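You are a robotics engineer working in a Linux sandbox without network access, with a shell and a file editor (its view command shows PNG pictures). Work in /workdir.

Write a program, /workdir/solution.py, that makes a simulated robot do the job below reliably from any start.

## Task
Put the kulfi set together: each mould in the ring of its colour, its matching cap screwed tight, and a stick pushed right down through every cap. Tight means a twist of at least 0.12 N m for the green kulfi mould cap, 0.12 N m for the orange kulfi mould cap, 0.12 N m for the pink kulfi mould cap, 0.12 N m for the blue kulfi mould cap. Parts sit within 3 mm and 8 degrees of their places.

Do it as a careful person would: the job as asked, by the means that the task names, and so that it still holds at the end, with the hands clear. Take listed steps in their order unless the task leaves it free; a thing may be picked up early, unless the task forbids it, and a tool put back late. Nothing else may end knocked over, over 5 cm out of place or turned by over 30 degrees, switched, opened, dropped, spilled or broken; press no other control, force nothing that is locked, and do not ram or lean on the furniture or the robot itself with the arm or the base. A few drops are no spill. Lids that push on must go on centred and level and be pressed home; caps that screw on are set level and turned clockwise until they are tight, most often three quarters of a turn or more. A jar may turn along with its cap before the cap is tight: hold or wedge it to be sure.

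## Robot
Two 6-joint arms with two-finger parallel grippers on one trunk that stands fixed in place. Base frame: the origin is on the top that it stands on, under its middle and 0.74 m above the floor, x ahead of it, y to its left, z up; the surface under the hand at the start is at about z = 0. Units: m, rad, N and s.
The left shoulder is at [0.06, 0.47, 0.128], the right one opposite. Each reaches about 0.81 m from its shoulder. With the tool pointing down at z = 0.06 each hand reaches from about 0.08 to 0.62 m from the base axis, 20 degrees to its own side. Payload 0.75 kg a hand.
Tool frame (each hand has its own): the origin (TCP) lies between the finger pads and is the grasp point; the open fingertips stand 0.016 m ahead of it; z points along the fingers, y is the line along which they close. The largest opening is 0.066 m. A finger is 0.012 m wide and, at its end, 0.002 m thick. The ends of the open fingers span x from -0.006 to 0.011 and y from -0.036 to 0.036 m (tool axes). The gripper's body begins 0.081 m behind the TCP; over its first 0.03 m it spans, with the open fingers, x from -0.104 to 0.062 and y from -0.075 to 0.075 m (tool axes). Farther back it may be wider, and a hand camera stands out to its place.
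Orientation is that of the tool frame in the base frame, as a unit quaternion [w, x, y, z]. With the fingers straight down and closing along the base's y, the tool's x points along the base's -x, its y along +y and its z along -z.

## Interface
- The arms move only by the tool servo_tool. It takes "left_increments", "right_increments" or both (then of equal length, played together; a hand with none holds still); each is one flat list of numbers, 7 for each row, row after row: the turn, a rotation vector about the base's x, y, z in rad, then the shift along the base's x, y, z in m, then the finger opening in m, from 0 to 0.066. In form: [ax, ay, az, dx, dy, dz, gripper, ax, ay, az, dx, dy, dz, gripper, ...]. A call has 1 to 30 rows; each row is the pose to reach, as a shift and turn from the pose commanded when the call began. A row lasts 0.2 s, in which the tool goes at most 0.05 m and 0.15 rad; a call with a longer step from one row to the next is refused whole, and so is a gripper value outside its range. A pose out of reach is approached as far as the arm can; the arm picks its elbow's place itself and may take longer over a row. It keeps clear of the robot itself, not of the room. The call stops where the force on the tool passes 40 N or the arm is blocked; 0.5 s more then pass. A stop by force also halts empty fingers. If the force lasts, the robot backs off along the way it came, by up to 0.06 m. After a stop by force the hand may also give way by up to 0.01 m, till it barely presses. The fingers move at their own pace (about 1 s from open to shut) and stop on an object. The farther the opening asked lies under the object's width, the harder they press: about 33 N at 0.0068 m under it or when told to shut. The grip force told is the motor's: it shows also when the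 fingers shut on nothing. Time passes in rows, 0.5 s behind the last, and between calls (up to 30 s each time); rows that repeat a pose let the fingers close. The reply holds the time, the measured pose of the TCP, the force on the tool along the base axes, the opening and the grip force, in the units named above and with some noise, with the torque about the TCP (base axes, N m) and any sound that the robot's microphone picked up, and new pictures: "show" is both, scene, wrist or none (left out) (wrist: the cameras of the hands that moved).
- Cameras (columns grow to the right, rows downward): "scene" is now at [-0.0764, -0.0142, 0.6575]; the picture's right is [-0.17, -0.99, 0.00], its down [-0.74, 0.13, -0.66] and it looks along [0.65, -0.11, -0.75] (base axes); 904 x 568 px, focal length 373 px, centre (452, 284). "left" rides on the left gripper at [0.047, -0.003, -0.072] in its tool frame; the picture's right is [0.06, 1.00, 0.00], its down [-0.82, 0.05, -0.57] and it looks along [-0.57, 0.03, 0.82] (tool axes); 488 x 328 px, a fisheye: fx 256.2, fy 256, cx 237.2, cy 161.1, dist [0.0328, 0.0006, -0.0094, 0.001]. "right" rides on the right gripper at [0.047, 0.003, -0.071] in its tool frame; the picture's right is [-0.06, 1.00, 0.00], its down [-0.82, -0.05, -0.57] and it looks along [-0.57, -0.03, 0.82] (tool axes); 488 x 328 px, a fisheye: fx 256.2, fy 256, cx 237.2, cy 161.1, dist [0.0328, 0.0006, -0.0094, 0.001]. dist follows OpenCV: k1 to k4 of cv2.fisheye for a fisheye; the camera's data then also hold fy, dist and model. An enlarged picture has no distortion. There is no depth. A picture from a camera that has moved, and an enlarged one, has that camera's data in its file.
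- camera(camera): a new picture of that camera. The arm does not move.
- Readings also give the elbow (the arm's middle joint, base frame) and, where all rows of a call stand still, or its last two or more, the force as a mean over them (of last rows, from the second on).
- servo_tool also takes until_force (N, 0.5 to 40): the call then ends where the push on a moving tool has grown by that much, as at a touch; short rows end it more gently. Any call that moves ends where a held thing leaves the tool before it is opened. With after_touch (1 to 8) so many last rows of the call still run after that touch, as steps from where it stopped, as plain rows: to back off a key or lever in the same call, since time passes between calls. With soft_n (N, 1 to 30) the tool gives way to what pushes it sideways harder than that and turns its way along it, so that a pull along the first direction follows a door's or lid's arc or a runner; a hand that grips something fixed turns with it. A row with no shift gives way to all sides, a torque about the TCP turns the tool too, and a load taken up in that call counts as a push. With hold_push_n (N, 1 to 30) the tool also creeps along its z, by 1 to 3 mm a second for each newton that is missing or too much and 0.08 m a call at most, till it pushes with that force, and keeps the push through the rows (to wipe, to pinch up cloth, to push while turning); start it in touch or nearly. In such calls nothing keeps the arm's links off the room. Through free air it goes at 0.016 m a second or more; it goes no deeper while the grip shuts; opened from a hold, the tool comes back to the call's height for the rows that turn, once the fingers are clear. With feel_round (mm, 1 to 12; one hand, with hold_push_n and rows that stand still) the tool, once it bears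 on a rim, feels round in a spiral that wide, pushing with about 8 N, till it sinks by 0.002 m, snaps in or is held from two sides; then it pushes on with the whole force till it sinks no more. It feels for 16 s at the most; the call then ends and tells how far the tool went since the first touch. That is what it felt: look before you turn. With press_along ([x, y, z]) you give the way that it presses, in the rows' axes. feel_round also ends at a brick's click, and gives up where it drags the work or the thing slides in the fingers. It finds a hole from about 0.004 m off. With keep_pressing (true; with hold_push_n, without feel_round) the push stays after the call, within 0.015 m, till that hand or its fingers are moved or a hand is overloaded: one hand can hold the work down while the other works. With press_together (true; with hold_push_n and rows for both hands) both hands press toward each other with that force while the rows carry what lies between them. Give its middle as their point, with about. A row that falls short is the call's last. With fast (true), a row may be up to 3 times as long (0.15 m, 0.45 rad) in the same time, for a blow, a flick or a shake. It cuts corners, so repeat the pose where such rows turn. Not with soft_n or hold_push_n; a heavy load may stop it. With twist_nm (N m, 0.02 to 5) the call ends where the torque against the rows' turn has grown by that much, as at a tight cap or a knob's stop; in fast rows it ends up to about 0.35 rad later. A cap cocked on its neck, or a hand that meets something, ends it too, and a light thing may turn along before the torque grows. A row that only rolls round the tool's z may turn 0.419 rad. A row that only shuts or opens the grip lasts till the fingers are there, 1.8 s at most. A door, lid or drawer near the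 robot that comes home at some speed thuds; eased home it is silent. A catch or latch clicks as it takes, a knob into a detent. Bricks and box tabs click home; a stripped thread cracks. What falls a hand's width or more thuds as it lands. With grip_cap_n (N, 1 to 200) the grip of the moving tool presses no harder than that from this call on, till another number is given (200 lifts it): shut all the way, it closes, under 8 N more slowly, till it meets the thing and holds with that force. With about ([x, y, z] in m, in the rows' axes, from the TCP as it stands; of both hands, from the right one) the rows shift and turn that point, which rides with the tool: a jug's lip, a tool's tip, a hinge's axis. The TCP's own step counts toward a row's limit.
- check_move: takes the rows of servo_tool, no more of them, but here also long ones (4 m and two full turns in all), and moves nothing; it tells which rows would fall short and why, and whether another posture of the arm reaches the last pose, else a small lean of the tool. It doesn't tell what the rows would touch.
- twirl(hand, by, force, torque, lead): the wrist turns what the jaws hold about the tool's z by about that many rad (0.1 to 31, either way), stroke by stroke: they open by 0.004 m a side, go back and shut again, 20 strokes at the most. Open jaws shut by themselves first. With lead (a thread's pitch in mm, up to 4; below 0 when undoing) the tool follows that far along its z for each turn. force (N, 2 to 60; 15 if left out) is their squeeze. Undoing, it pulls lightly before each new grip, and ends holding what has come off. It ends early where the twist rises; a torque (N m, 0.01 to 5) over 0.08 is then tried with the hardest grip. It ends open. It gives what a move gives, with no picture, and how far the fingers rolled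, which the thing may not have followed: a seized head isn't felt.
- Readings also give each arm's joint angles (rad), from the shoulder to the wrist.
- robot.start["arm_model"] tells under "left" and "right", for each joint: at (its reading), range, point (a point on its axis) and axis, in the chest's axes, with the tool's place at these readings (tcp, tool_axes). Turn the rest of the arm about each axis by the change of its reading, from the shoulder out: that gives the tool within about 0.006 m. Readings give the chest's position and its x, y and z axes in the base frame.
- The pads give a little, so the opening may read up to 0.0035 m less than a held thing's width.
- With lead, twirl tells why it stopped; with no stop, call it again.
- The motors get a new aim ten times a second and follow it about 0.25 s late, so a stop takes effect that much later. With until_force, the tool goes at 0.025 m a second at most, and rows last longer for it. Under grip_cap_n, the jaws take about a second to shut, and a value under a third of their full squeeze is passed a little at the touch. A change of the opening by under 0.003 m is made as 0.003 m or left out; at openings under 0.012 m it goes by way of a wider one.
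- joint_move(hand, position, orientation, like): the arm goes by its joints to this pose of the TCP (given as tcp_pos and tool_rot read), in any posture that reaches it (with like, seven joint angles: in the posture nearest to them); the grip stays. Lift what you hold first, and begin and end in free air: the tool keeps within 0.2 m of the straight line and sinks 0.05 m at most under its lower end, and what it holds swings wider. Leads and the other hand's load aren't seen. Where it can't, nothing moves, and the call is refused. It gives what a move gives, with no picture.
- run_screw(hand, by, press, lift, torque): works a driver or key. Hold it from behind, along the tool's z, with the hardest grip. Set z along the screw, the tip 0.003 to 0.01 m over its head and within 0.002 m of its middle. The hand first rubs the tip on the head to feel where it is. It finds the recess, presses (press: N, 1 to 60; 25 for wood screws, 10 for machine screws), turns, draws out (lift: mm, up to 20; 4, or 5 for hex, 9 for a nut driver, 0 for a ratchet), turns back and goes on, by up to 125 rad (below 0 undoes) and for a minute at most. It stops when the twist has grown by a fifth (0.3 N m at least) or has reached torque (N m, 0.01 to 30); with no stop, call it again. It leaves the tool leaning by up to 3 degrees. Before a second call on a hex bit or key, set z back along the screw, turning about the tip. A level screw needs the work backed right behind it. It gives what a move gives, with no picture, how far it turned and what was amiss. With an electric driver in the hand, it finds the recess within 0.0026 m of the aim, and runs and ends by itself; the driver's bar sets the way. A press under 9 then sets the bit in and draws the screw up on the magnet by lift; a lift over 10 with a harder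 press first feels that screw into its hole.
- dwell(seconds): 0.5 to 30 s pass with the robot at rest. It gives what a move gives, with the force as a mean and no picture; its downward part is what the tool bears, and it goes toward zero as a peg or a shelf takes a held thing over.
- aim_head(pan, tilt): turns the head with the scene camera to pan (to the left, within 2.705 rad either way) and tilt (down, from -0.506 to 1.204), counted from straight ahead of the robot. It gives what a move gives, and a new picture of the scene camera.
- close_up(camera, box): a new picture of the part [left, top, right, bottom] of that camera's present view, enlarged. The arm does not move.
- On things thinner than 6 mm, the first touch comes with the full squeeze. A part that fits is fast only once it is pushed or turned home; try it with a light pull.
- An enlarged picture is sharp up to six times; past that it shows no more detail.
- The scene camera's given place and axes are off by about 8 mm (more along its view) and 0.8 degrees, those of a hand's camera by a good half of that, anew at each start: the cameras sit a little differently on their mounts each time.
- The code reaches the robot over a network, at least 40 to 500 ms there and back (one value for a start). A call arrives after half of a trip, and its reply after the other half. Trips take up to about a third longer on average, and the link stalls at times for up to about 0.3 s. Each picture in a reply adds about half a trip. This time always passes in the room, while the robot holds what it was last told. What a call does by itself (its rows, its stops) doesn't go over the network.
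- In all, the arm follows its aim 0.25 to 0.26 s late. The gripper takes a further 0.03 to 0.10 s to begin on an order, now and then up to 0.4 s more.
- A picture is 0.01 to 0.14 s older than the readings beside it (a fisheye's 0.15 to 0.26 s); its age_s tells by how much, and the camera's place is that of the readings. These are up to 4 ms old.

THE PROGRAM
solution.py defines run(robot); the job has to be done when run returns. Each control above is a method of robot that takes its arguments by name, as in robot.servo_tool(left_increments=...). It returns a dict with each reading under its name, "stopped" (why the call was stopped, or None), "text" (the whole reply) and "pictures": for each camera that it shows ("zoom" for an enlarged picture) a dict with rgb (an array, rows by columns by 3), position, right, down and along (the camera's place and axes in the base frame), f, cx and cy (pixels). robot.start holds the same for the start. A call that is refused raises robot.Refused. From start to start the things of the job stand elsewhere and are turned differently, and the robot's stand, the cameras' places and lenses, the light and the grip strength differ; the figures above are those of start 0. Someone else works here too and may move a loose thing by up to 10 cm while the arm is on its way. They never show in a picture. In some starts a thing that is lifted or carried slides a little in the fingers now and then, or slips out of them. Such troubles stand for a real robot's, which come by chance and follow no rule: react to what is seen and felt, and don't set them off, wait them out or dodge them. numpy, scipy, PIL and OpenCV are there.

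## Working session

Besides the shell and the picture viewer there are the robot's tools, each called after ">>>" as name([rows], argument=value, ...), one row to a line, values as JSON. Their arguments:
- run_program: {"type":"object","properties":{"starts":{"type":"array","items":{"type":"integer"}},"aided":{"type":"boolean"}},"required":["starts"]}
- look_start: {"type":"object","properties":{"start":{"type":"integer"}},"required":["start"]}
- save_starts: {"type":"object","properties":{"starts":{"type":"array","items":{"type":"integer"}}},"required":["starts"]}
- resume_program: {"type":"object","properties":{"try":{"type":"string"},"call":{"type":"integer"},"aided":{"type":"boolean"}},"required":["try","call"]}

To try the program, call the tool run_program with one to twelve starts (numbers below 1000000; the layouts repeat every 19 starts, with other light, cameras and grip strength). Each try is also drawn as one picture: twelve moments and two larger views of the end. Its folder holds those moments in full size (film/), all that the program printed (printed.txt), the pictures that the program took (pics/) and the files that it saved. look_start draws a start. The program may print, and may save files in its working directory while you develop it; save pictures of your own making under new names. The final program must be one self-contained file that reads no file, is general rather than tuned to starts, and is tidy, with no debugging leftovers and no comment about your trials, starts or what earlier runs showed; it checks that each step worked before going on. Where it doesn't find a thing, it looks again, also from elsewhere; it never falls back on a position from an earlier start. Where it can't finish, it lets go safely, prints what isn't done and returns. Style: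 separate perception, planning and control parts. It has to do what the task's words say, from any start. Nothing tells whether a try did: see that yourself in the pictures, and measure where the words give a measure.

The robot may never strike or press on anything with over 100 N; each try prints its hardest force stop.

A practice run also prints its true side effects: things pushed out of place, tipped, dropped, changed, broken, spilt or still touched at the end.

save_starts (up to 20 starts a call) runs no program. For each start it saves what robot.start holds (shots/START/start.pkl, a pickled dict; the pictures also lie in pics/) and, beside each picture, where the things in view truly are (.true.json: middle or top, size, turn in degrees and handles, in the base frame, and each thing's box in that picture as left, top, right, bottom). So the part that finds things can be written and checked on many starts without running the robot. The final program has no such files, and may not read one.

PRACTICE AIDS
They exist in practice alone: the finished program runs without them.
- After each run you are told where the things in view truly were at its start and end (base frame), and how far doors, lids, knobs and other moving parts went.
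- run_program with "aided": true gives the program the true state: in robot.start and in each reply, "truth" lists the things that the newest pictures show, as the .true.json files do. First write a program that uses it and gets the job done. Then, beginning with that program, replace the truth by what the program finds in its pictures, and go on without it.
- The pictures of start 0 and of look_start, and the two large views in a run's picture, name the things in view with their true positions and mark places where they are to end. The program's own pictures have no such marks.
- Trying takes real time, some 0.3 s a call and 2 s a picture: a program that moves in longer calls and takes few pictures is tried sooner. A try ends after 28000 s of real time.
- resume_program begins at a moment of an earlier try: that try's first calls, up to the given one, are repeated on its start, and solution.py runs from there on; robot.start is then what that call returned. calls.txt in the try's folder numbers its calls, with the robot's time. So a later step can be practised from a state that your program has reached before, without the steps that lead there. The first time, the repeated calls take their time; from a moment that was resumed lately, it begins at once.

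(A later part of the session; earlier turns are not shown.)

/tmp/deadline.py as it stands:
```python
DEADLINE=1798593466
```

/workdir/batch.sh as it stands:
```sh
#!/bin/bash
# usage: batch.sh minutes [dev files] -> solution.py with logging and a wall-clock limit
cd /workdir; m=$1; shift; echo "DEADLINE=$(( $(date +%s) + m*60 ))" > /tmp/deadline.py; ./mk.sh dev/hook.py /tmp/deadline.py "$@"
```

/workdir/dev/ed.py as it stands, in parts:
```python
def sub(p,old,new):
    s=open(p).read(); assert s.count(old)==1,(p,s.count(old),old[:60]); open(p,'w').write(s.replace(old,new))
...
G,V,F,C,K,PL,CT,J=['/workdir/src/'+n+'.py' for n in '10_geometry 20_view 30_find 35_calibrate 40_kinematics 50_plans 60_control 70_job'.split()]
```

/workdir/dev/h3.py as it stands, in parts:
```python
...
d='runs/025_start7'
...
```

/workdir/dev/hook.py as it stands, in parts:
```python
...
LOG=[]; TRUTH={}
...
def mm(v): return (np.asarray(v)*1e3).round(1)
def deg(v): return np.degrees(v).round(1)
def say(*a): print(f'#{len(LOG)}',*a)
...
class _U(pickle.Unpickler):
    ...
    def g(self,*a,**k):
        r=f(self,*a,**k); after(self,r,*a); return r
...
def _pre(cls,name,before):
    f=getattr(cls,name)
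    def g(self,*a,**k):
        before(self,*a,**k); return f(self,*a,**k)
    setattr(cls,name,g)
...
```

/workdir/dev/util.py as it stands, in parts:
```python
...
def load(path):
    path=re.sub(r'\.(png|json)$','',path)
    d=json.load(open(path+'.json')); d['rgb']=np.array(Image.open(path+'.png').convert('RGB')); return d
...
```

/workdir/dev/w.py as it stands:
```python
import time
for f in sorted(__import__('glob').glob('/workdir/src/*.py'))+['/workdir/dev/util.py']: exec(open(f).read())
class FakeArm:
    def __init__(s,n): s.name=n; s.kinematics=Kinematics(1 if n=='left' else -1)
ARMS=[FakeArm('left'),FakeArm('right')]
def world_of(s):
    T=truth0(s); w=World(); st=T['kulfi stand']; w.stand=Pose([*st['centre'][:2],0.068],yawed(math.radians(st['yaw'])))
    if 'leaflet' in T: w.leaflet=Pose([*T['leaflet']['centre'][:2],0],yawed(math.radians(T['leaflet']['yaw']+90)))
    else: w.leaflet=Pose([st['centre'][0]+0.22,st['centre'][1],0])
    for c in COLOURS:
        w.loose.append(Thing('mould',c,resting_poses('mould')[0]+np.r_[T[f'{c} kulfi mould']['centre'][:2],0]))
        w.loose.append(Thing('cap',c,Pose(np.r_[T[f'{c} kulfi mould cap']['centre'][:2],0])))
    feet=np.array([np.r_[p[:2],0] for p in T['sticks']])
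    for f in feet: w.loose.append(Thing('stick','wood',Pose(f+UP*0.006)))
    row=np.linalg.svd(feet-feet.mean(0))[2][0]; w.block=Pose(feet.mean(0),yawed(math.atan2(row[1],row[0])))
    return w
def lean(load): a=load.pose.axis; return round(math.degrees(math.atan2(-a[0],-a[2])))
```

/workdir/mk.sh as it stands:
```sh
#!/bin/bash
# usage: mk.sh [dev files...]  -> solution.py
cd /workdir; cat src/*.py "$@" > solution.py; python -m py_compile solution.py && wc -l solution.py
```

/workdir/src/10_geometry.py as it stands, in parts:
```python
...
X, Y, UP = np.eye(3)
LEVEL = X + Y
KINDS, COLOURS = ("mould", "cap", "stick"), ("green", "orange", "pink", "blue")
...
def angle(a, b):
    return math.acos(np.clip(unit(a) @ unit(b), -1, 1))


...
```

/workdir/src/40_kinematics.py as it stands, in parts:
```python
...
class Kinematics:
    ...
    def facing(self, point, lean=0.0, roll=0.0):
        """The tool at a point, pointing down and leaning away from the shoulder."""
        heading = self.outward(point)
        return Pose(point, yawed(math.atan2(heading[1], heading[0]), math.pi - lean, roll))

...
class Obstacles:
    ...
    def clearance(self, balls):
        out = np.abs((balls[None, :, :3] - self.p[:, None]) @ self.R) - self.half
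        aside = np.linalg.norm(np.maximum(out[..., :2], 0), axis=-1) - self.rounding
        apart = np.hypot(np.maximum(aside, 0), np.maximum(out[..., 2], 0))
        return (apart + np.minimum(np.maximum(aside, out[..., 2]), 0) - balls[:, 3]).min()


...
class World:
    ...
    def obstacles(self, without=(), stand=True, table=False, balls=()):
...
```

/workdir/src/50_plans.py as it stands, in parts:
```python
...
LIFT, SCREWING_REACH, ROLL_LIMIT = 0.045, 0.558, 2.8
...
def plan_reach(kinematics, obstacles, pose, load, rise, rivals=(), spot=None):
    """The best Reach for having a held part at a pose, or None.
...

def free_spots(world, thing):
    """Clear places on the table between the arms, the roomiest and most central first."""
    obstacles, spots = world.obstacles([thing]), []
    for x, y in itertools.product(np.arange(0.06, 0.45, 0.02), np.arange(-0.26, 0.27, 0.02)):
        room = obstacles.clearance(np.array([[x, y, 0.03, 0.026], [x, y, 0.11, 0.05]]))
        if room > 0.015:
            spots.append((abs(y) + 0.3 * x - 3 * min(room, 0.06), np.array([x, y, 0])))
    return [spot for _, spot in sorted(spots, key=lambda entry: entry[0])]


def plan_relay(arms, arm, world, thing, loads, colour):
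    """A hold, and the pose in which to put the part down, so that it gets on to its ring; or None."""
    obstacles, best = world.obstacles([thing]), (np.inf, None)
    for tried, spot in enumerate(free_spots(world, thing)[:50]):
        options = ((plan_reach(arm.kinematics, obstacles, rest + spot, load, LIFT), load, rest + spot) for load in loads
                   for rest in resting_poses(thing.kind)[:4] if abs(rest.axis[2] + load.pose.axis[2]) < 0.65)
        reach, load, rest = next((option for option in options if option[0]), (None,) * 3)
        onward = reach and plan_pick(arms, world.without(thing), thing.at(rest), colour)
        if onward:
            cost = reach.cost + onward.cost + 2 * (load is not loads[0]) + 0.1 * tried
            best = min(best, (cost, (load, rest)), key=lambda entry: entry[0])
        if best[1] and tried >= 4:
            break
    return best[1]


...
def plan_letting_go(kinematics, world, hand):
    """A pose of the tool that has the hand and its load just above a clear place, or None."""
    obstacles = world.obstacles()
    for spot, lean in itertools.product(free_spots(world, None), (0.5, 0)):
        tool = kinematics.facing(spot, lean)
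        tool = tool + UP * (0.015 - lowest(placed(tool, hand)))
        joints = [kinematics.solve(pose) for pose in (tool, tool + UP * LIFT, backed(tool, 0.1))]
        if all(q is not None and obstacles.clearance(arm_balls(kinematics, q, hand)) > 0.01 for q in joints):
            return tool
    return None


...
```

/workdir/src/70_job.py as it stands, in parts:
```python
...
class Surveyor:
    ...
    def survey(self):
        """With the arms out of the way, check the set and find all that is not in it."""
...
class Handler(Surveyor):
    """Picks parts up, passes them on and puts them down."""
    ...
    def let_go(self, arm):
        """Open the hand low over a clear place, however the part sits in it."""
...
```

```bash
cd /workdir && sed -n 290,570p src/70_job.py
```

```text
        for arm in self.arms:
            if arm.load:
                try:
                    self.check_load(arm)
                except Setback:
                    self.let_go(arm)


# ======================================================================================
# The job: putting the set together
# ======================================================================================


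class Job(Handler):
    TRIES, SPARE_TRIES = 6, 24
    LIGHT_PRESS, FIRM_PRESS, TWISTS = 14, 29, (0.16, 0.16, 0.16, 0.16, 0.16, 0.14, 0.13, 0.13)

    def sight_ring(self, view, colour):
        """How far from its known place a ring is, as a hand's camera sees it."""
        shift = confirm_ring(view, self.world.stand, colour)
        if shift is None:
            raise Setback("the stand is not where it was")
        return shift

    def empty_hands(self):
        for arm in self.arms:
            if arm.load:
                self.let_go(arm)

    def nearest_arm(self, point):
        self.empty_hands()
        arm = min(self.arms, key=lambda arm: arm.kinematics.distance(point))
        self.park(self.rig.other(arm))
        return arm

    def drag_stand(self, colour, pull):
        """Slide the stand a little, with the shut fingers in one of its empty rings."""
        ring = self.world.ring(colour)
        arm = self.nearest_arm(ring)

        def tips_at(point):
            return arm.kinematics.leaned(arm.kinematics.facing(point + UP * FINGERTIP), point)

        self.move(arm, plan_look(arm.kinematics, ring, 0, (0, 0, 0.1)))
        ring = ring + self.sight_ring(self.rig.look(arm.name), colour)
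        arm.grip(0, 10)
        arm.line(tips_at(ring + UP * 0.015))
        arm.settle(tips_at(ring + UP * 0.012), 0.003)
        ring = ring - UP * 0.012
        for point in (ring, ring + pull + unit(pull) * RING_SLACK, ring + pull, ring + pull + UP * 0.05):
            arm.line(tips_at(point), 0.006)
        arm.grip(OPEN)
        self.park(arm)

    def bring_within_reach(self):
        """Slide the stand if a ring is too far from both arms for screwing a cap on there."""
        for _ in range(4):
            drag = plan_drag(self.arms, self.world)
            if not drag or any(arm.load for arm in self.arms):
                break
            self.drag_stand(*drag)
            self.survey()

    def seat_mould(self, colour):
        world, entry = self.world, HANDLING["mould"].entry
        arm, reach = self.fetch("mould", colour)
        self.move(arm, reach.tool + UP * entry)
        view = self.rig.look(arm.name)
        self.check_load(arm, view)
        tool = aligned(reach.tool, arm.load, world.home("mould", colour) + self.sight_ring(view, colour))
        arm.line(tool + UP * (entry - 0.005))
        arm.line(tool + UP * 0.015)
        arm.settle(tool + UP * 0.012)
        arm.line(tool + UP * 0.001)
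        if length(arm.pose.p - tool.p) > 0.007:
            raise Setback(f"the {arm.load} does not go down into its ring")
        world.fitted["mould", colour] = arm.load.at(world.home("mould", colour))
        self.release(arm)

    def sight_mouth(self, arm, colour):
        """Measure the held cap and its mould in one picture; returns the mouth as it lies to its ring."""
        mouth = self.world.home("mould", colour) @ (UP * MOUTH)
        self.move(arm, plan_look(arm.kinematics, mouth, -ROLL_LIMIT, (0.025, 0, 0.12)))
        view = self.rig.look(arm.name)
        self.check_load(arm, view)
        if not plan_fitting(arm.kinematics, self.world, arm.load, colour):
            raise Setback(f"the {arm.load} has tipped in the fingers")
        shift = self.sight_ring(view, colour)
        seen = find_opening(view, mouth + shift, MOUTH_HOLE)
        if seen is None:
            raise Setback(f"the mouth of the {colour} mould is not in its place")
        return seen - shift

    def centre_cap(self, arm, colour):
        """Bring the held cap level and centred just over its mould; returns the middle of the mouth."""
        kinematics, mouth = arm.kinematics, self.sight_mouth(arm, colour)

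        def above(height):
            tool = kinematics.facing(mouth + UP * height, 0, -ROLL_LIMIT)
            return kinematics.leaned(tool + -(tool.R @ arm.load.pose.p), tool.p)

        arm.line(above(0.013))
        arm.settle(above(0.008))
        mouth = mouth + self.sight_ring(self.rig.look(arm.name), colour)
        if length((arm.carried.pose.p - mouth) * LEVEL) > 0.003:
            arm.settle(above(0.007))
        if arm.trim(arm.load.pose.p, mouth) > 0.002 or not arm.is_holding:
            raise Setback(f"the {arm.load} does not come over its mould")
        return mouth

    def start_cap(self, colour):
        """Set a cap on its mould and give it the first turns; its thread takes hold at the touch."""
        arm, _ = self.fetch("cap", colour)
        mouth = self.centre_cap(arm, colour)
        cap = self.world.fitted["cap", colour] = arm.load.at(Pose(mouth - UP * 0.008))
        try:
            arm.sink(arm.carried.pose.p[2] - cap.pose.p[2])
            arm.roll(ROLL_LIMIT)
            arm.press(0)
        finally:
            arm.load = None
            arm.grip(OPEN)
        self.twist_cap(arm, cap, self.LIGHT_PRESS, ROLL_LIMIT)
        cap.pose = cap.pose + -UP * 0.0015

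    def twist_cap(self, arm, cap, force, sweep, **stop):
        """Press the fingertips on a cap's top and turn it clockwise; tells whether it took the twist.

        The press holds the mould against the stand, so that it does not just turn along.
        """
        kinematics, top = arm.kinematics, cap.pose @ (UP * CAP_TOP)

        def hover():
            return kinematics.leaned(kinematics.facing(top + UP * (FINGERTIP + 0.009), 0, arm.joints[5]), top)

        arm.line(hover())
        arm.fix_aim()
        if arm.settle(hover(), 0.003) > 0.006:
            raise Setback(f"the hand does not come clear of the {cap}")
        arm.opening = 0.036
        arm.roll(-sweep)
        arm.trim(UP * FINGERTIP, top, 0.001)
        arm.sink((arm.pose @ (UP * FINGERTIP) - top)[2] + 0.003)
        arm.press(force)
        if abs((arm.pose @ (UP * FINGERTIP) - top)[2]) > 0.008:
            raise Setback(f"the top of the {cap} is not felt where it should be")
        try:
            arm.roll(sweep, **stop)
        except Stopped as reason:
            if "torque" not in str(reason):
                raise
            return True
        arm.press(0)
        return False

    def tighten_cap(self, colour):
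        """Turn a cap until it has taken more than the twist asked for, twice running."""
        cap = self.world.fitted["cap", colour]
        arm = min(self.arms, key=lambda arm: length(arm.pose.p - cap.middle))
        if length(arm.pose.p - cap.middle) > 0.05:
            arm = self.nearest_arm(cap.middle)
            self.move(arm, plan_look(arm.kinematics, cap.middle, 0, (0, 0, 0.08)))
            cap.pose = Pose(self.sight_hole(self.rig.look(arm.name), cap) - UP * BOSS_TOP)
        strokes = (self.twist_cap(arm, cap, self.FIRM_PRESS, Arm.ONE_CALL_SWEEP, twist_nm=twist) for twist in self.TWISTS)
        cap.tight = any(first and second for first, second in itertools.pairwise(strokes))
        arm.retreat(UP * 0.06)
        arm.fix_aim()
        if not cap.tight:
            raise Setback(f"the {cap} does not get tight")

    def sight_hole(self, view, cap):
        hole = find_opening(view, cap.pose @ (UP * BOSS_TOP), BOSS_HOLE)
        if hole is None:
            raise Setback(f"the {cap} is not where it was")
        return hole

    def aim_stick(self, arm, cap):
        """Measure the held stick and the hole of a cap in one picture; returns the hole's middle."""
        view = self.rig.look(arm.name, np.r_[cap.pose @ rim_points(CAP), arm.carried.pose @ rim_points(STICK)])
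        self.check_load(arm, view)
        stick = find_stick_ends(view, arm.carried)
        if not stick:
            raise Setback("the stick is not in the hand as it was")
        arm.load.pose = arm.pose.inverse() @ stick
        if not plan_fitting(arm.kinematics, self.world, arm.load, cap.colour):
            raise Setback("the stick has tipped in the fingers")
        return self.sight_hole(view, cap)

    def thread_stick(self, arm, cap, tool):
        """Bring the tip of the held stick into the hole of a cap; returns the hole's middle."""
        def tip_at(point):
            return arm.kinematics.leaned(aligned(tool, arm.load, Pose(point)), point)

        aside = tool.R[:, 1] * 0.012 + tool.R[:, 0] * 0.25 * arm.load.pose.p[0] + UP * 0.016
        self.move(arm, tip_at(cap.pose @ (UP * BOSS_TOP) + aside))
        hole = self.aim_stick(arm, cap)
        for _ in range(4):
            arm.line(tip_at(hole + aside))
            hole = self.aim_stick(arm, cap)
            arm.line(tip_at(hole + UP * 0.014))
            arm.settle(tip_at(hole + UP * 0.01), 0.002)
            arm.trim(arm.load.pose.p, hole, 0.001)
            arm.sink(arm.carried.pose.p[2] - hole[2] + 0.013)
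            if arm.carried.pose.p[2] < hole[2] - 0.006:
                return hole
            arm.sink(-0.018)
        raise Setback(f"the stick does not go into the {cap}")

    def push_stick(self, arm, tool, hole):
        """Guide the held stick down through a cap's hole until it meets the mould's end, and let go."""
        try:
            for depth in STICK_DEPTH * np.array([0.3, 0.65, 0.96]):
                if arm.carried.pose.p[2] > hole[2] - depth:
                    arm.line(aligned(tool, arm.load, Pose(hole - UP * depth)), 0.008)
            arm.sink(arm.carried.pose.p[2] - hole[2] + STICK_DEPTH + 0.008)
            arm.press(0)
        finally:
            self.release(arm)

    def fit_mould(self, colour):
        amiss = self.world.fitted.pop(("mould", colour), None)
        if amiss:
            self.world.loose.append(amiss)
        self.seat_mould(colour)

    def fit_cap(self, colour):
        if ("cap", colour) not in self.world.fitted:
            self.start_cap(colour)
        self.tighten_cap(colour)

    def fit_stick(self, colour):
        world = self.world
        stick = world.fitted.get(("stick", colour))
        if stick:
            arm = self.nearest_arm(stick.middle)
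            reach = plan_regrip(arm.kinematics, world, stick)
            self.grasp(arm, stick, reach.tool, spread(0.004, 0.004, 0.01))
            hole = arm.carried.pose.p * LEVEL + UP * (HOME_HEIGHT["stick"] + STICK_DEPTH)
        else:
            arm, reach = self.fetch("stick", colour)
            hole = self.thread_stick(arm, world.fitted["cap", colour], reach.tool)
            world.note_stack(colour, KINDS)
        self.push_stick(arm, reach.tool, hole)

    def undone(self):
        return [step for step in itertools.product(KINDS, COLOURS) if step not in self.world.done]

    def next_step(self, tries):
        """The first step that can be taken; one that has failed twice waits for the others."""
        ready = [(kind, colour) for kind, colour in self.undone() if tries[kind, colour] < self.TRIES
                 and all((earlier, colour) in self.world.fitted for earlier in KINDS[:KINDS.index(kind)])]
        in_hand = [step for step in ready for arm in self.arms if arm.load and arm.load.serves(*step)]
        return min(in_hand or ready, key=lambda step: tries[step] // 2, default=None)

    def work(self):
        """Do the steps in their order, and look at everything afresh after each."""
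        tries, troubled = Counter(), False
        for _ in range(len(KINDS) * len(COLOURS) + self.SPARE_TRIES):
            try:
                if troubled:
                    self.withdraw()
                self.survey()
                step = self.next_step(tries)
                if not step:
                    return
                tries[step] += 1
                self.bring_within_reach()
                {"mould": self.fit_mould, "cap": self.fit_cap, "stick": self.fit_stick}[step[0]](step[1])
                troubled = False
            except Setback as setback:
                print(f"Setback: {setback}")
                troubled = True

    def finish(self):
        """Put down whatever is still held and take the hands away."""
        self.withdraw()
        self.empty_hands()
        self.park_both()
```

```bash
cd /workdir && cat dev/ed.py && cat dev/mc.py && ls runs | tail -30 && cat runs/030_start132/printed.txt | head -40 && tail -5 runs/030_start132/calls.txt
```

```text
def sub(p,old,new):
    s=open(p).read(); assert s.count(old)==1,(p,s.count(old),old[:60]); open(p,'w').write(s.replace(old,new))
def between(p,a,b,new):
    s=open(p).read(); i=s.index(a); k=s.index(b,i); open(p,'w').write(s[:i]+new+s[k:])
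G,V,F,C,K,PL,CT,J=['/workdir/src/'+n+'.py' for n in '10_geometry 20_view 30_find 35_calibrate 40_kinematics 50_plans 60_control 70_job'.split()]
# coverage of the planner for dropped things: python mc.py kind n seed
exec(open('/workdir/dev/w.py').read())
def dragged(w):
    w.origin=w.stand
    for _ in range(3):
        dr=plan_drag(ARMS,w)
        if not dr: break
        st=w.stand; step=dr[1]/10
        for i in range(10):
            lever=st.R@ring_offset(dr[0]); spin=np.cross(lever,step)/(STAND_GYRATION**2+lever@lever); st=st.nudged(np.r_[step-np.cross(spin,lever),spin])
        w.move_stand(st)
    return w
WORLDS={}
def case(kind,rng):
    s=int(rng.integers(19))
    if s not in WORLDS: WORLDS[s]=dragged(world_of(s))
    w=copy.copy(WORLDS[s]); w.loose=list(w.loose); w.fitted={}; c=COLOURS[rng.integers(4)]
    k=kind.rstrip('v^')
    for kk,cc in itertools.product(KINDS,COLOURS):
        t=next(x for x in w.loose if x.serves(kk,cc)); w.loose.remove(t)
        if (kk,cc)==(k,c): break
        w.fitted[kk,cc]=t.at(w.home(kk,cc))
    obs=w.obstacles()
    while True:
        p=t.middle+(w.ring(c)-t.middle)*rng.uniform(0.2,1)+rng.normal(0,0.08,3); p[2]=0
        rest=resting_poses(k)[{'mould':1,'mouldv':0,'cap^':0,'capv':1,'stick':0}[kind]]
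        n=t.at(Pose(p,yawed(rng.uniform(0,6.28)))@rest)
        b=placed(n.pose,solid_balls(n.solid))
        if k=='cap': b=np.array([[*n.middle,0.0257]])
        if on_table(p) and obs.clearance(b)>0: break
    w.loose.append(n); return s,w,n,c,obs.clearance(b)
if __name__=='__main__':
    kind=sys.argv[1]; rng=np.random.default_rng(int(sys.argv[3])); C=Counter()
    for i in range(int(sys.argv[2])):
        s,w,t,c,gap=case(kind,rng); t0=time.time()
        g=any(True for a in ARMS for _ in grasps(a.kinematics,w,t))
        r=('tight' if plan_tight_pick(ARMS,w,t,c) else 'nograsp') if not g else 'direct' if plan_pick(ARMS,w,t,c) else 'relay' if plan_relay_pick(ARMS,w,t,c) else 'noway'
        C[r]+=1
        if r in('nograsp','noway'): print(i,s,r,c,t.middle[:2].round(3),'gap %.3f'%gap,'d %.2f'%min(a.kinematics.distance(t.middle) for a in ARMS),'rel stand',(w.stand.inverse()@t.middle)[:2].round(2),'%.0fs'%(time.time()-t0),flush=True)
    print(kind,C)
027_start56
027_start63
027_start65
027_start66
028_start80
028_start81
028_start82
028_start83
028_start84
028_start85
028_start86
028_start87
028_start89
028_start90
028_start92
028_start93
029_start93
030_start114
030_start115
030_start116
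030_start117
030_start120
030_start121
030_start124
030_start126
030_start129
030_start130
030_start131
030_start132
031_start115
Setback: stopped in row 11 (left hand): the held thing left the tool; the commanded pose is now the measured one
Setback: there is no way to get the pink mould to its ring
Setback: there is no way to get the pink mould to its ring
Setback: there is no way to get the pink mould to its ring
Setback: there is no way to get the pink mould to its ring
Setback: there is no way to get the pink mould to its ring
Not done: the mould at the pink ring
Not done: the cap at the pink ring
Not done: the stick at the pink ring
596 985.1 s camera
597 988.5 s dwell
598 988.6 s close_up
599 988.9 s camera
600 992.3 s dwell
```

```bash
cd /workdir && cat > /tmp/e.py <<'EOF'
exec(open('/workdir/dev/ed.py').read())
sub(PL,'def free_spots(world, thing):','def free_places(world, thing):')
sub(PL,'obstacles, spots = world.obstacles([thing]), []','obstacles, places = world.obstacles([thing]), []')
sub(PL,'spots.append((abs(y)','places.append((abs(y)')
sub(PL,'return [spot for _, spot in sorted(spots, key=lambda entry: entry[0])]','return [place for _, place in sorted(places, key=lambda entry: entry[0])]')
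sub(PL,'''    for tried, spot in enumerate(free_spots(world, thing)[:50]):
        options = ((plan_reach(arm.kinematics, obstacles, rest + spot, load, LIFT), load, rest + spot) for load in loads
''','''    for tried, place in enumerate(free_places(world, thing)[:50]):
        options = ((plan_reach(arm.kinematics, obstacles, rest + place, load, LIFT), load, rest + place) for load in loads
''')
sub(PL,'''    for spot, lean in itertools.product(free_spots(world, None), (0.5, 0)):
        tool = kinematics.facing(spot, lean)''','''    for place, lean in itertools.product(free_places(world, None), (0.5, 0)):
        tool = kinematics.facing(place, lean)''')
EOF
python /tmp/e.py; grep -n "free_spots" -r src dev/*.py | grep -v solution_batch4; awk 'length>122{print FILENAME": "FNR": "length}' src/*.py; cat dev/w.py dev/off.py; ls runs/030_start132 runs/030_start132/pics | head -40; grep -n "" runs/030_start132/calls.txt | sed -n 55,110p
```

```text
import time
for f in sorted(__import__('glob').glob('/workdir/src/*.py'))+['/workdir/dev/util.py']: exec(open(f).read())
class FakeArm:
    def __init__(s,n): s.name=n; s.kinematics=Kinematics(1 if n=='left' else -1)
ARMS=[FakeArm('left'),FakeArm('right')]
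def world_of(s):
    T=truth0(s); w=World(); st=T['kulfi stand']; w.stand=Pose([*st['centre'][:2],0.068],yawed(math.radians(st['yaw'])))
    if 'leaflet' in T: w.leaflet=Pose([*T['leaflet']['centre'][:2],0],yawed(math.radians(T['leaflet']['yaw']+90)))
    else: w.leaflet=Pose([st['centre'][0]+0.22,st['centre'][1],0])
    for c in COLOURS:
        w.loose.append(Thing('mould',c,resting_poses('mould')[0]+np.r_[T[f'{c} kulfi mould']['centre'][:2],0]))
        w.loose.append(Thing('cap',c,Pose(np.r_[T[f'{c} kulfi mould cap']['centre'][:2],0])))
    feet=np.array([np.r_[p[:2],0] for p in T['sticks']])
    for f in feet: w.loose.append(Thing('stick','wood',Pose(f+UP*0.006)))
    row=np.linalg.svd(feet-feet.mean(0))[2][0]; w.block=Pose(feet.mean(0),yawed(math.atan2(row[1],row[0])))
    return w
def lean(load): a=load.pose.axis; return round(math.degrees(math.atan2(-a[0],-a[2])))
# offline calibration of a clean run from its pictures
exec(open('/workdir/dev/w.py').read())
class Run:
    def __init__(s,d):
        s.d=d; s.files=sorted(glob.glob(d+'/pics/*.png'),key=lambda f:(int(os.path.basename(f).split('_')[0]),f))
        st=pickle.load(open('/workdir/shots/0/start.pkl','rb')); s.K={n:Kinematics(1 if n=='left' else -1) for n in ('left','right')}
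        s.stated={}
        for n in s.K:
            m=st['arm_model'][n]; tool=Pose(np.add(m['tcp'],st['chest position']),squared_up(m['tool_axes']))
            s.stated[n]=tool.inverse()@stated_pose(st['pictures'][n])
        s.casts={n:colour_cast(load(f'{d}/pics/000_{n}')) for n in ('scene','left','right')}
        cache='/tmp/cal_'+os.path.basename(d)+'.pkl'
        if os.path.exists(cache):
            x=pickle.load(open(cache,'rb')); s.stand,s.scene_mount=Pose(*x[0]),Pose(*x[1]); s.arms={n:(o,Pose(*m)) for n,(o,m) in x[2].items()}; return
        fs=[f for f in s.files if '/000_' not in f]; zooms=[f for f in fs if 'zoom' in f]
        sc=load([f for f in fs[:fs.index(zooms[0])] if 'scene' in f][-1]); stand=find_stand(View(sc,stated_pose(sc),s.casts['scene']))
        def sight(camera,view,joints=None):
            rough=Fit([view],stand_parts(),stand,spread(0.015,0.008,0.03,0.1),0.03)
            fit=Fit([view],stand_parts(),rough.pose,spread(0.02,0.02,0.1,0.1),0.005)
            return [Sighting(camera,view,fit,joints)] if fit.support>0.4 else []
        z=load(zooms[0]); S=sight('scene',View(z,stated_pose(z),s.casts['scene'])); hands={}
        for n in s.K:
            views=[]
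            for f in fs[fs.index(zooms[0]):fs.index(zooms[1])]:
                if n in os.path.basename(f):
                    p=load(f); views.append(View(p,stated_pose(p),s.casts[n])); S+=sight(n,views[-1],s.K[n].joints(stated_pose(p)@s.stated[n].inverse()))
            hands[n]=s.K[n],s.stated[n],views[0].rays(find_fingertips(views))@views[0].pose.R
        s.stand,s.scene_mount,s.arms=calibrate(S,stand,stated_pose(z),hands)
        pickle.dump(((s.stand.p,s.stand.R),(s.scene_mount.p,s.scene_mount.R),{n:(o,(m.p,m.R)) for n,(o,m) in s.arms.items()}),open(cache,'wb'))
    def tool(s,name,cam=None):
        cam=cam or name.split('_')[1]; p=load(f'{s.d}/pics/{name}')
        return s.K[cam].pose(s.K[cam].joints(stated_pose(p)@s.stated[cam].inverse())+s.arms[cam][0])
    def view(s,name,cam=None):
        cam=cam or name.split('_')[1]; p=load(f'{s.d}/pics/{name}')
        if cam in ('scene','zoom'): return View(p,stated_pose(p)@s.scene_mount,s.casts['scene'])
        return View(p,s.tool(name,cam)@s.arms[cam][1],s.casts[cam])
def mm(v): return (np.asarray(v)*1e3).round(1)
runs/030_start132:
calls.txt
film
film.png
pics
printed.txt
solution.py

runs/030_start132/pics:
000_left.json
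000_left.png
000_right.json
000_right.png
000_scene.json
000_scene.png
008_scene.json
008_scene.png
009_scene.json
009_scene.png
010_scene.json
010_scene.png
011_zoom.json
011_zoom.png
016_left.json
016_left.png
021_left.json
021_left.png
026_left.json
026_left.png
031_left.json
031_left.png
036_left.json
036_left.png
045_right.json
045_right.png
050_right.json
050_right.png
055_right.json
055_right.png
060_right.json
55:55 92.5 s joint_move
56:56 93.0 s close_up
57:57 93.5 s camera
58:58 102.1 s servo_tool
59:59 102.9 s joint_move
60:60 104.0 s dwell
61:61 104.0 s camera
62:62 106.1 s servo_tool
63:63 107.2 s dwell
64:64 107.3 s camera
65:65 109.2 s servo_tool
66:66 110.0 s servo_tool
67:67 112.0 s servo_tool
68:68 113.7 s servo_tool
69:69 114.8 s dwell
70:70 114.9 s camera
71:71 120.4 s servo_tool
72:72 121.2 s joint_move
73:73 122.3 s dwell
74:74 122.3 s camera
75:75 127.8 s servo_tool
76:76 128.6 s joint_move
77:77 129.7 s dwell
78:78 129.8 s camera
79:79 132.1 s servo_tool
80:80 133.1 s dwell
81:81 133.2 s camera
82:82 135.1 s servo_tool
83:83 137.1 s servo_tool
84:84 138.5 s servo_tool
85:85 141.1 s servo_tool
86:86 142.1 s dwell
87:87 142.2 s camera
88:88 146.4 s servo_tool
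89:89 147.2 s joint_move
90:90 153.3 s servo_tool
91:91 154.1 s joint_move
92:92 155.2 s dwell
93:93 155.2 s camera
94:94 156.6 s servo_tool
95:95 158.7 s servo_tool
96:96 159.5 s servo_tool
97:97 160.7 s servo_tool
98:98 162.1 s servo_tool
99:99 164.7 s servo_tool
100:100 168.2 s servo_tool
101:101 169.0 s joint_move
102:102 169.1 s close_up
103:103 169.6 s camera
104:104 177.2 s servo_tool
105:105 178.0 s joint_move
106:106 179.1 s dwell
107:107 179.1 s camera
108:108 181.2 s servo_tool
109:109 182.3 s dwell
110:110 182.3 s camera
```

```bash
cd /workdir && ls runs/030_start132/*.png runs/030_start132/film; cat runs/030_start132/*.txt | grep -v "^[0-9]" | head -60
```

```text
runs/030_start132/film.png

runs/030_start132/film:
00_0s.png
01_39s.png
02_92s.png
03_154s.png
04_241s.png
05_337s.png
06_525s.png
07_654s.png
08_768s.png
09_876s.png
10_976s.png
11_992s.png
Setback: stopped in row 11 (left hand): the held thing left the tool; the commanded pose is now the measured one
Setback: there is no way to get the pink mould to its ring
Setback: there is no way to get the pink mould to its ring
Setback: there is no way to get the pink mould to its ring
Setback: there is no way to get the pink mould to its ring
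Setback: there is no way to get the pink mould to its ring
Not done: the mould at the pink ring
Not done: the cap at the pink ring
Not done: the stick at the pink ring
```

```bash
cd /workdir && python -c "
import json;d=json.load(open('runs/030_start132/pics/000_scene.json'));print(d)" && cat > dev/t1.py <<'EOF'

# dev: exercise the tight picks by setting parts down on their side and switching the usual planners off once
_pu=Handler.pick_up; COUNT=Counter(); STAGE={}
def _staged_pick(self,kind,colour):
    COUNT[kind,colour]+=1; mode=STAGE.get((kind,colour)); n=COUNT[kind,colour]; g=globals()
    if mode=='lay' and n==1:
        _pu(self,kind,colour); arm=next(a for a in self.arms if a.load); say('STAGE lay',arm.load)
        keep=g['free_places']
        def near(world,thing):
            obs=world.obstacles(); rng=np.random.default_rng(len(LOG)); out=[]
            for _ in range(400):
                p=(world.stand@np.array([rng.uniform(-0.26,0.26),rng.uniform(-0.14,0.14),0]))*LEVEL
                if obs.clearance(np.array([[*p[:2],0.03,0.02]]))>0.005: out.append(p)
            return out+keep(world,thing)
        g['free_places']=near
        try: self.let_go(arm)
        finally: g['free_places']=keep
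        self.survey(); return
    if (mode=='lay' and n==2) or (mode=='tight' and n==1):
        keep=g['plan_pick'],g['plan_relay_pick']; g['plan_pick']=g['plan_relay_pick']=lambda *a:None
        saved=self.world.loose
        if kind=='stick' and mode=='lay' and any(t.kind=='stick' and t.lying for t in saved):
            _ptp=g['plan_tight_pick']; g['plan_tight_pick']=lambda arms,w,t,c:_ptp(arms,w,t,c) if t.lying else None
        else: _ptp=g['plan_tight_pick']
        say('STAGE tight',kind,colour)
        try: return _pu(self,kind,colour)
        finally: g['plan_pick'],g['plan_relay_pick']=keep; g['plan_tight_pick']=_ptp
    return _pu(self,kind,colour)
Handler.pick_up=_staged_pick
_pre(Job,'grasp',lambda j,a,t,tool,*x,**k:k.get('spot') and say('TIGHT',a.name,t,k['spot'],'tool lean',deg(angle(tool.axis,-UP)),'at',mm(t.middle)))
MAXBAD=9
_run2=run
def run(robot):
    p=robot.start['pictures']['scene']['position']
    if not np.allclose(p,P132,atol=2e-4):
        rng=np.random.default_rng(int(abs(p[0]*1e4)+abs(p[1]*1e6))); cs=list(rng.permutation(COLOURS))
        STAGE.update({('mould',cs[0]):'lay',('mould',cs[1]):['lay','tight'][rng.integers(2)],('cap',cs[2]):['lay','tight'][rng.integers(2)],('stick',cs[3]):'lay'})
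    print('STAGE',STAGE)
    _run2(robot)
EOF
python - <<'EOF'
import json;d=json.load(open('/workdir/runs/030_start132/pics/000_scene.json'))
open('/workdir/dev/t1.py','a').write(f"P132={d['position']}\n")
EOF
tail -2 dev/t1.py; sed -n '/def _wrap/,/setattr/p' dev/hook.py
```

```text
{'position': [-0.0938, -0.0111, 0.6383], 'right': [-0.1651, -0.9863, 0.0], 'down': [-0.8827, 0.1478, -0.4461], 'along': [0.44, -0.0737, -0.895], 'f': 342.2, 'cx': 452.0, 'cy': 284.0, 'age_s': 0.028}
    _run2(robot)
P132=[-0.0938, -0.0111, 0.6383]
def _wrap(cls,name,after):
    f=getattr(cls,name)
    def g(self,*a,**k):
        r=f(self,*a,**k); after(self,r,*a); return r
    setattr(cls,name,g)
```

```bash
cd /workdir && ./batch.sh 150 dev/t1.py
```

```text
2248 solution.py
```

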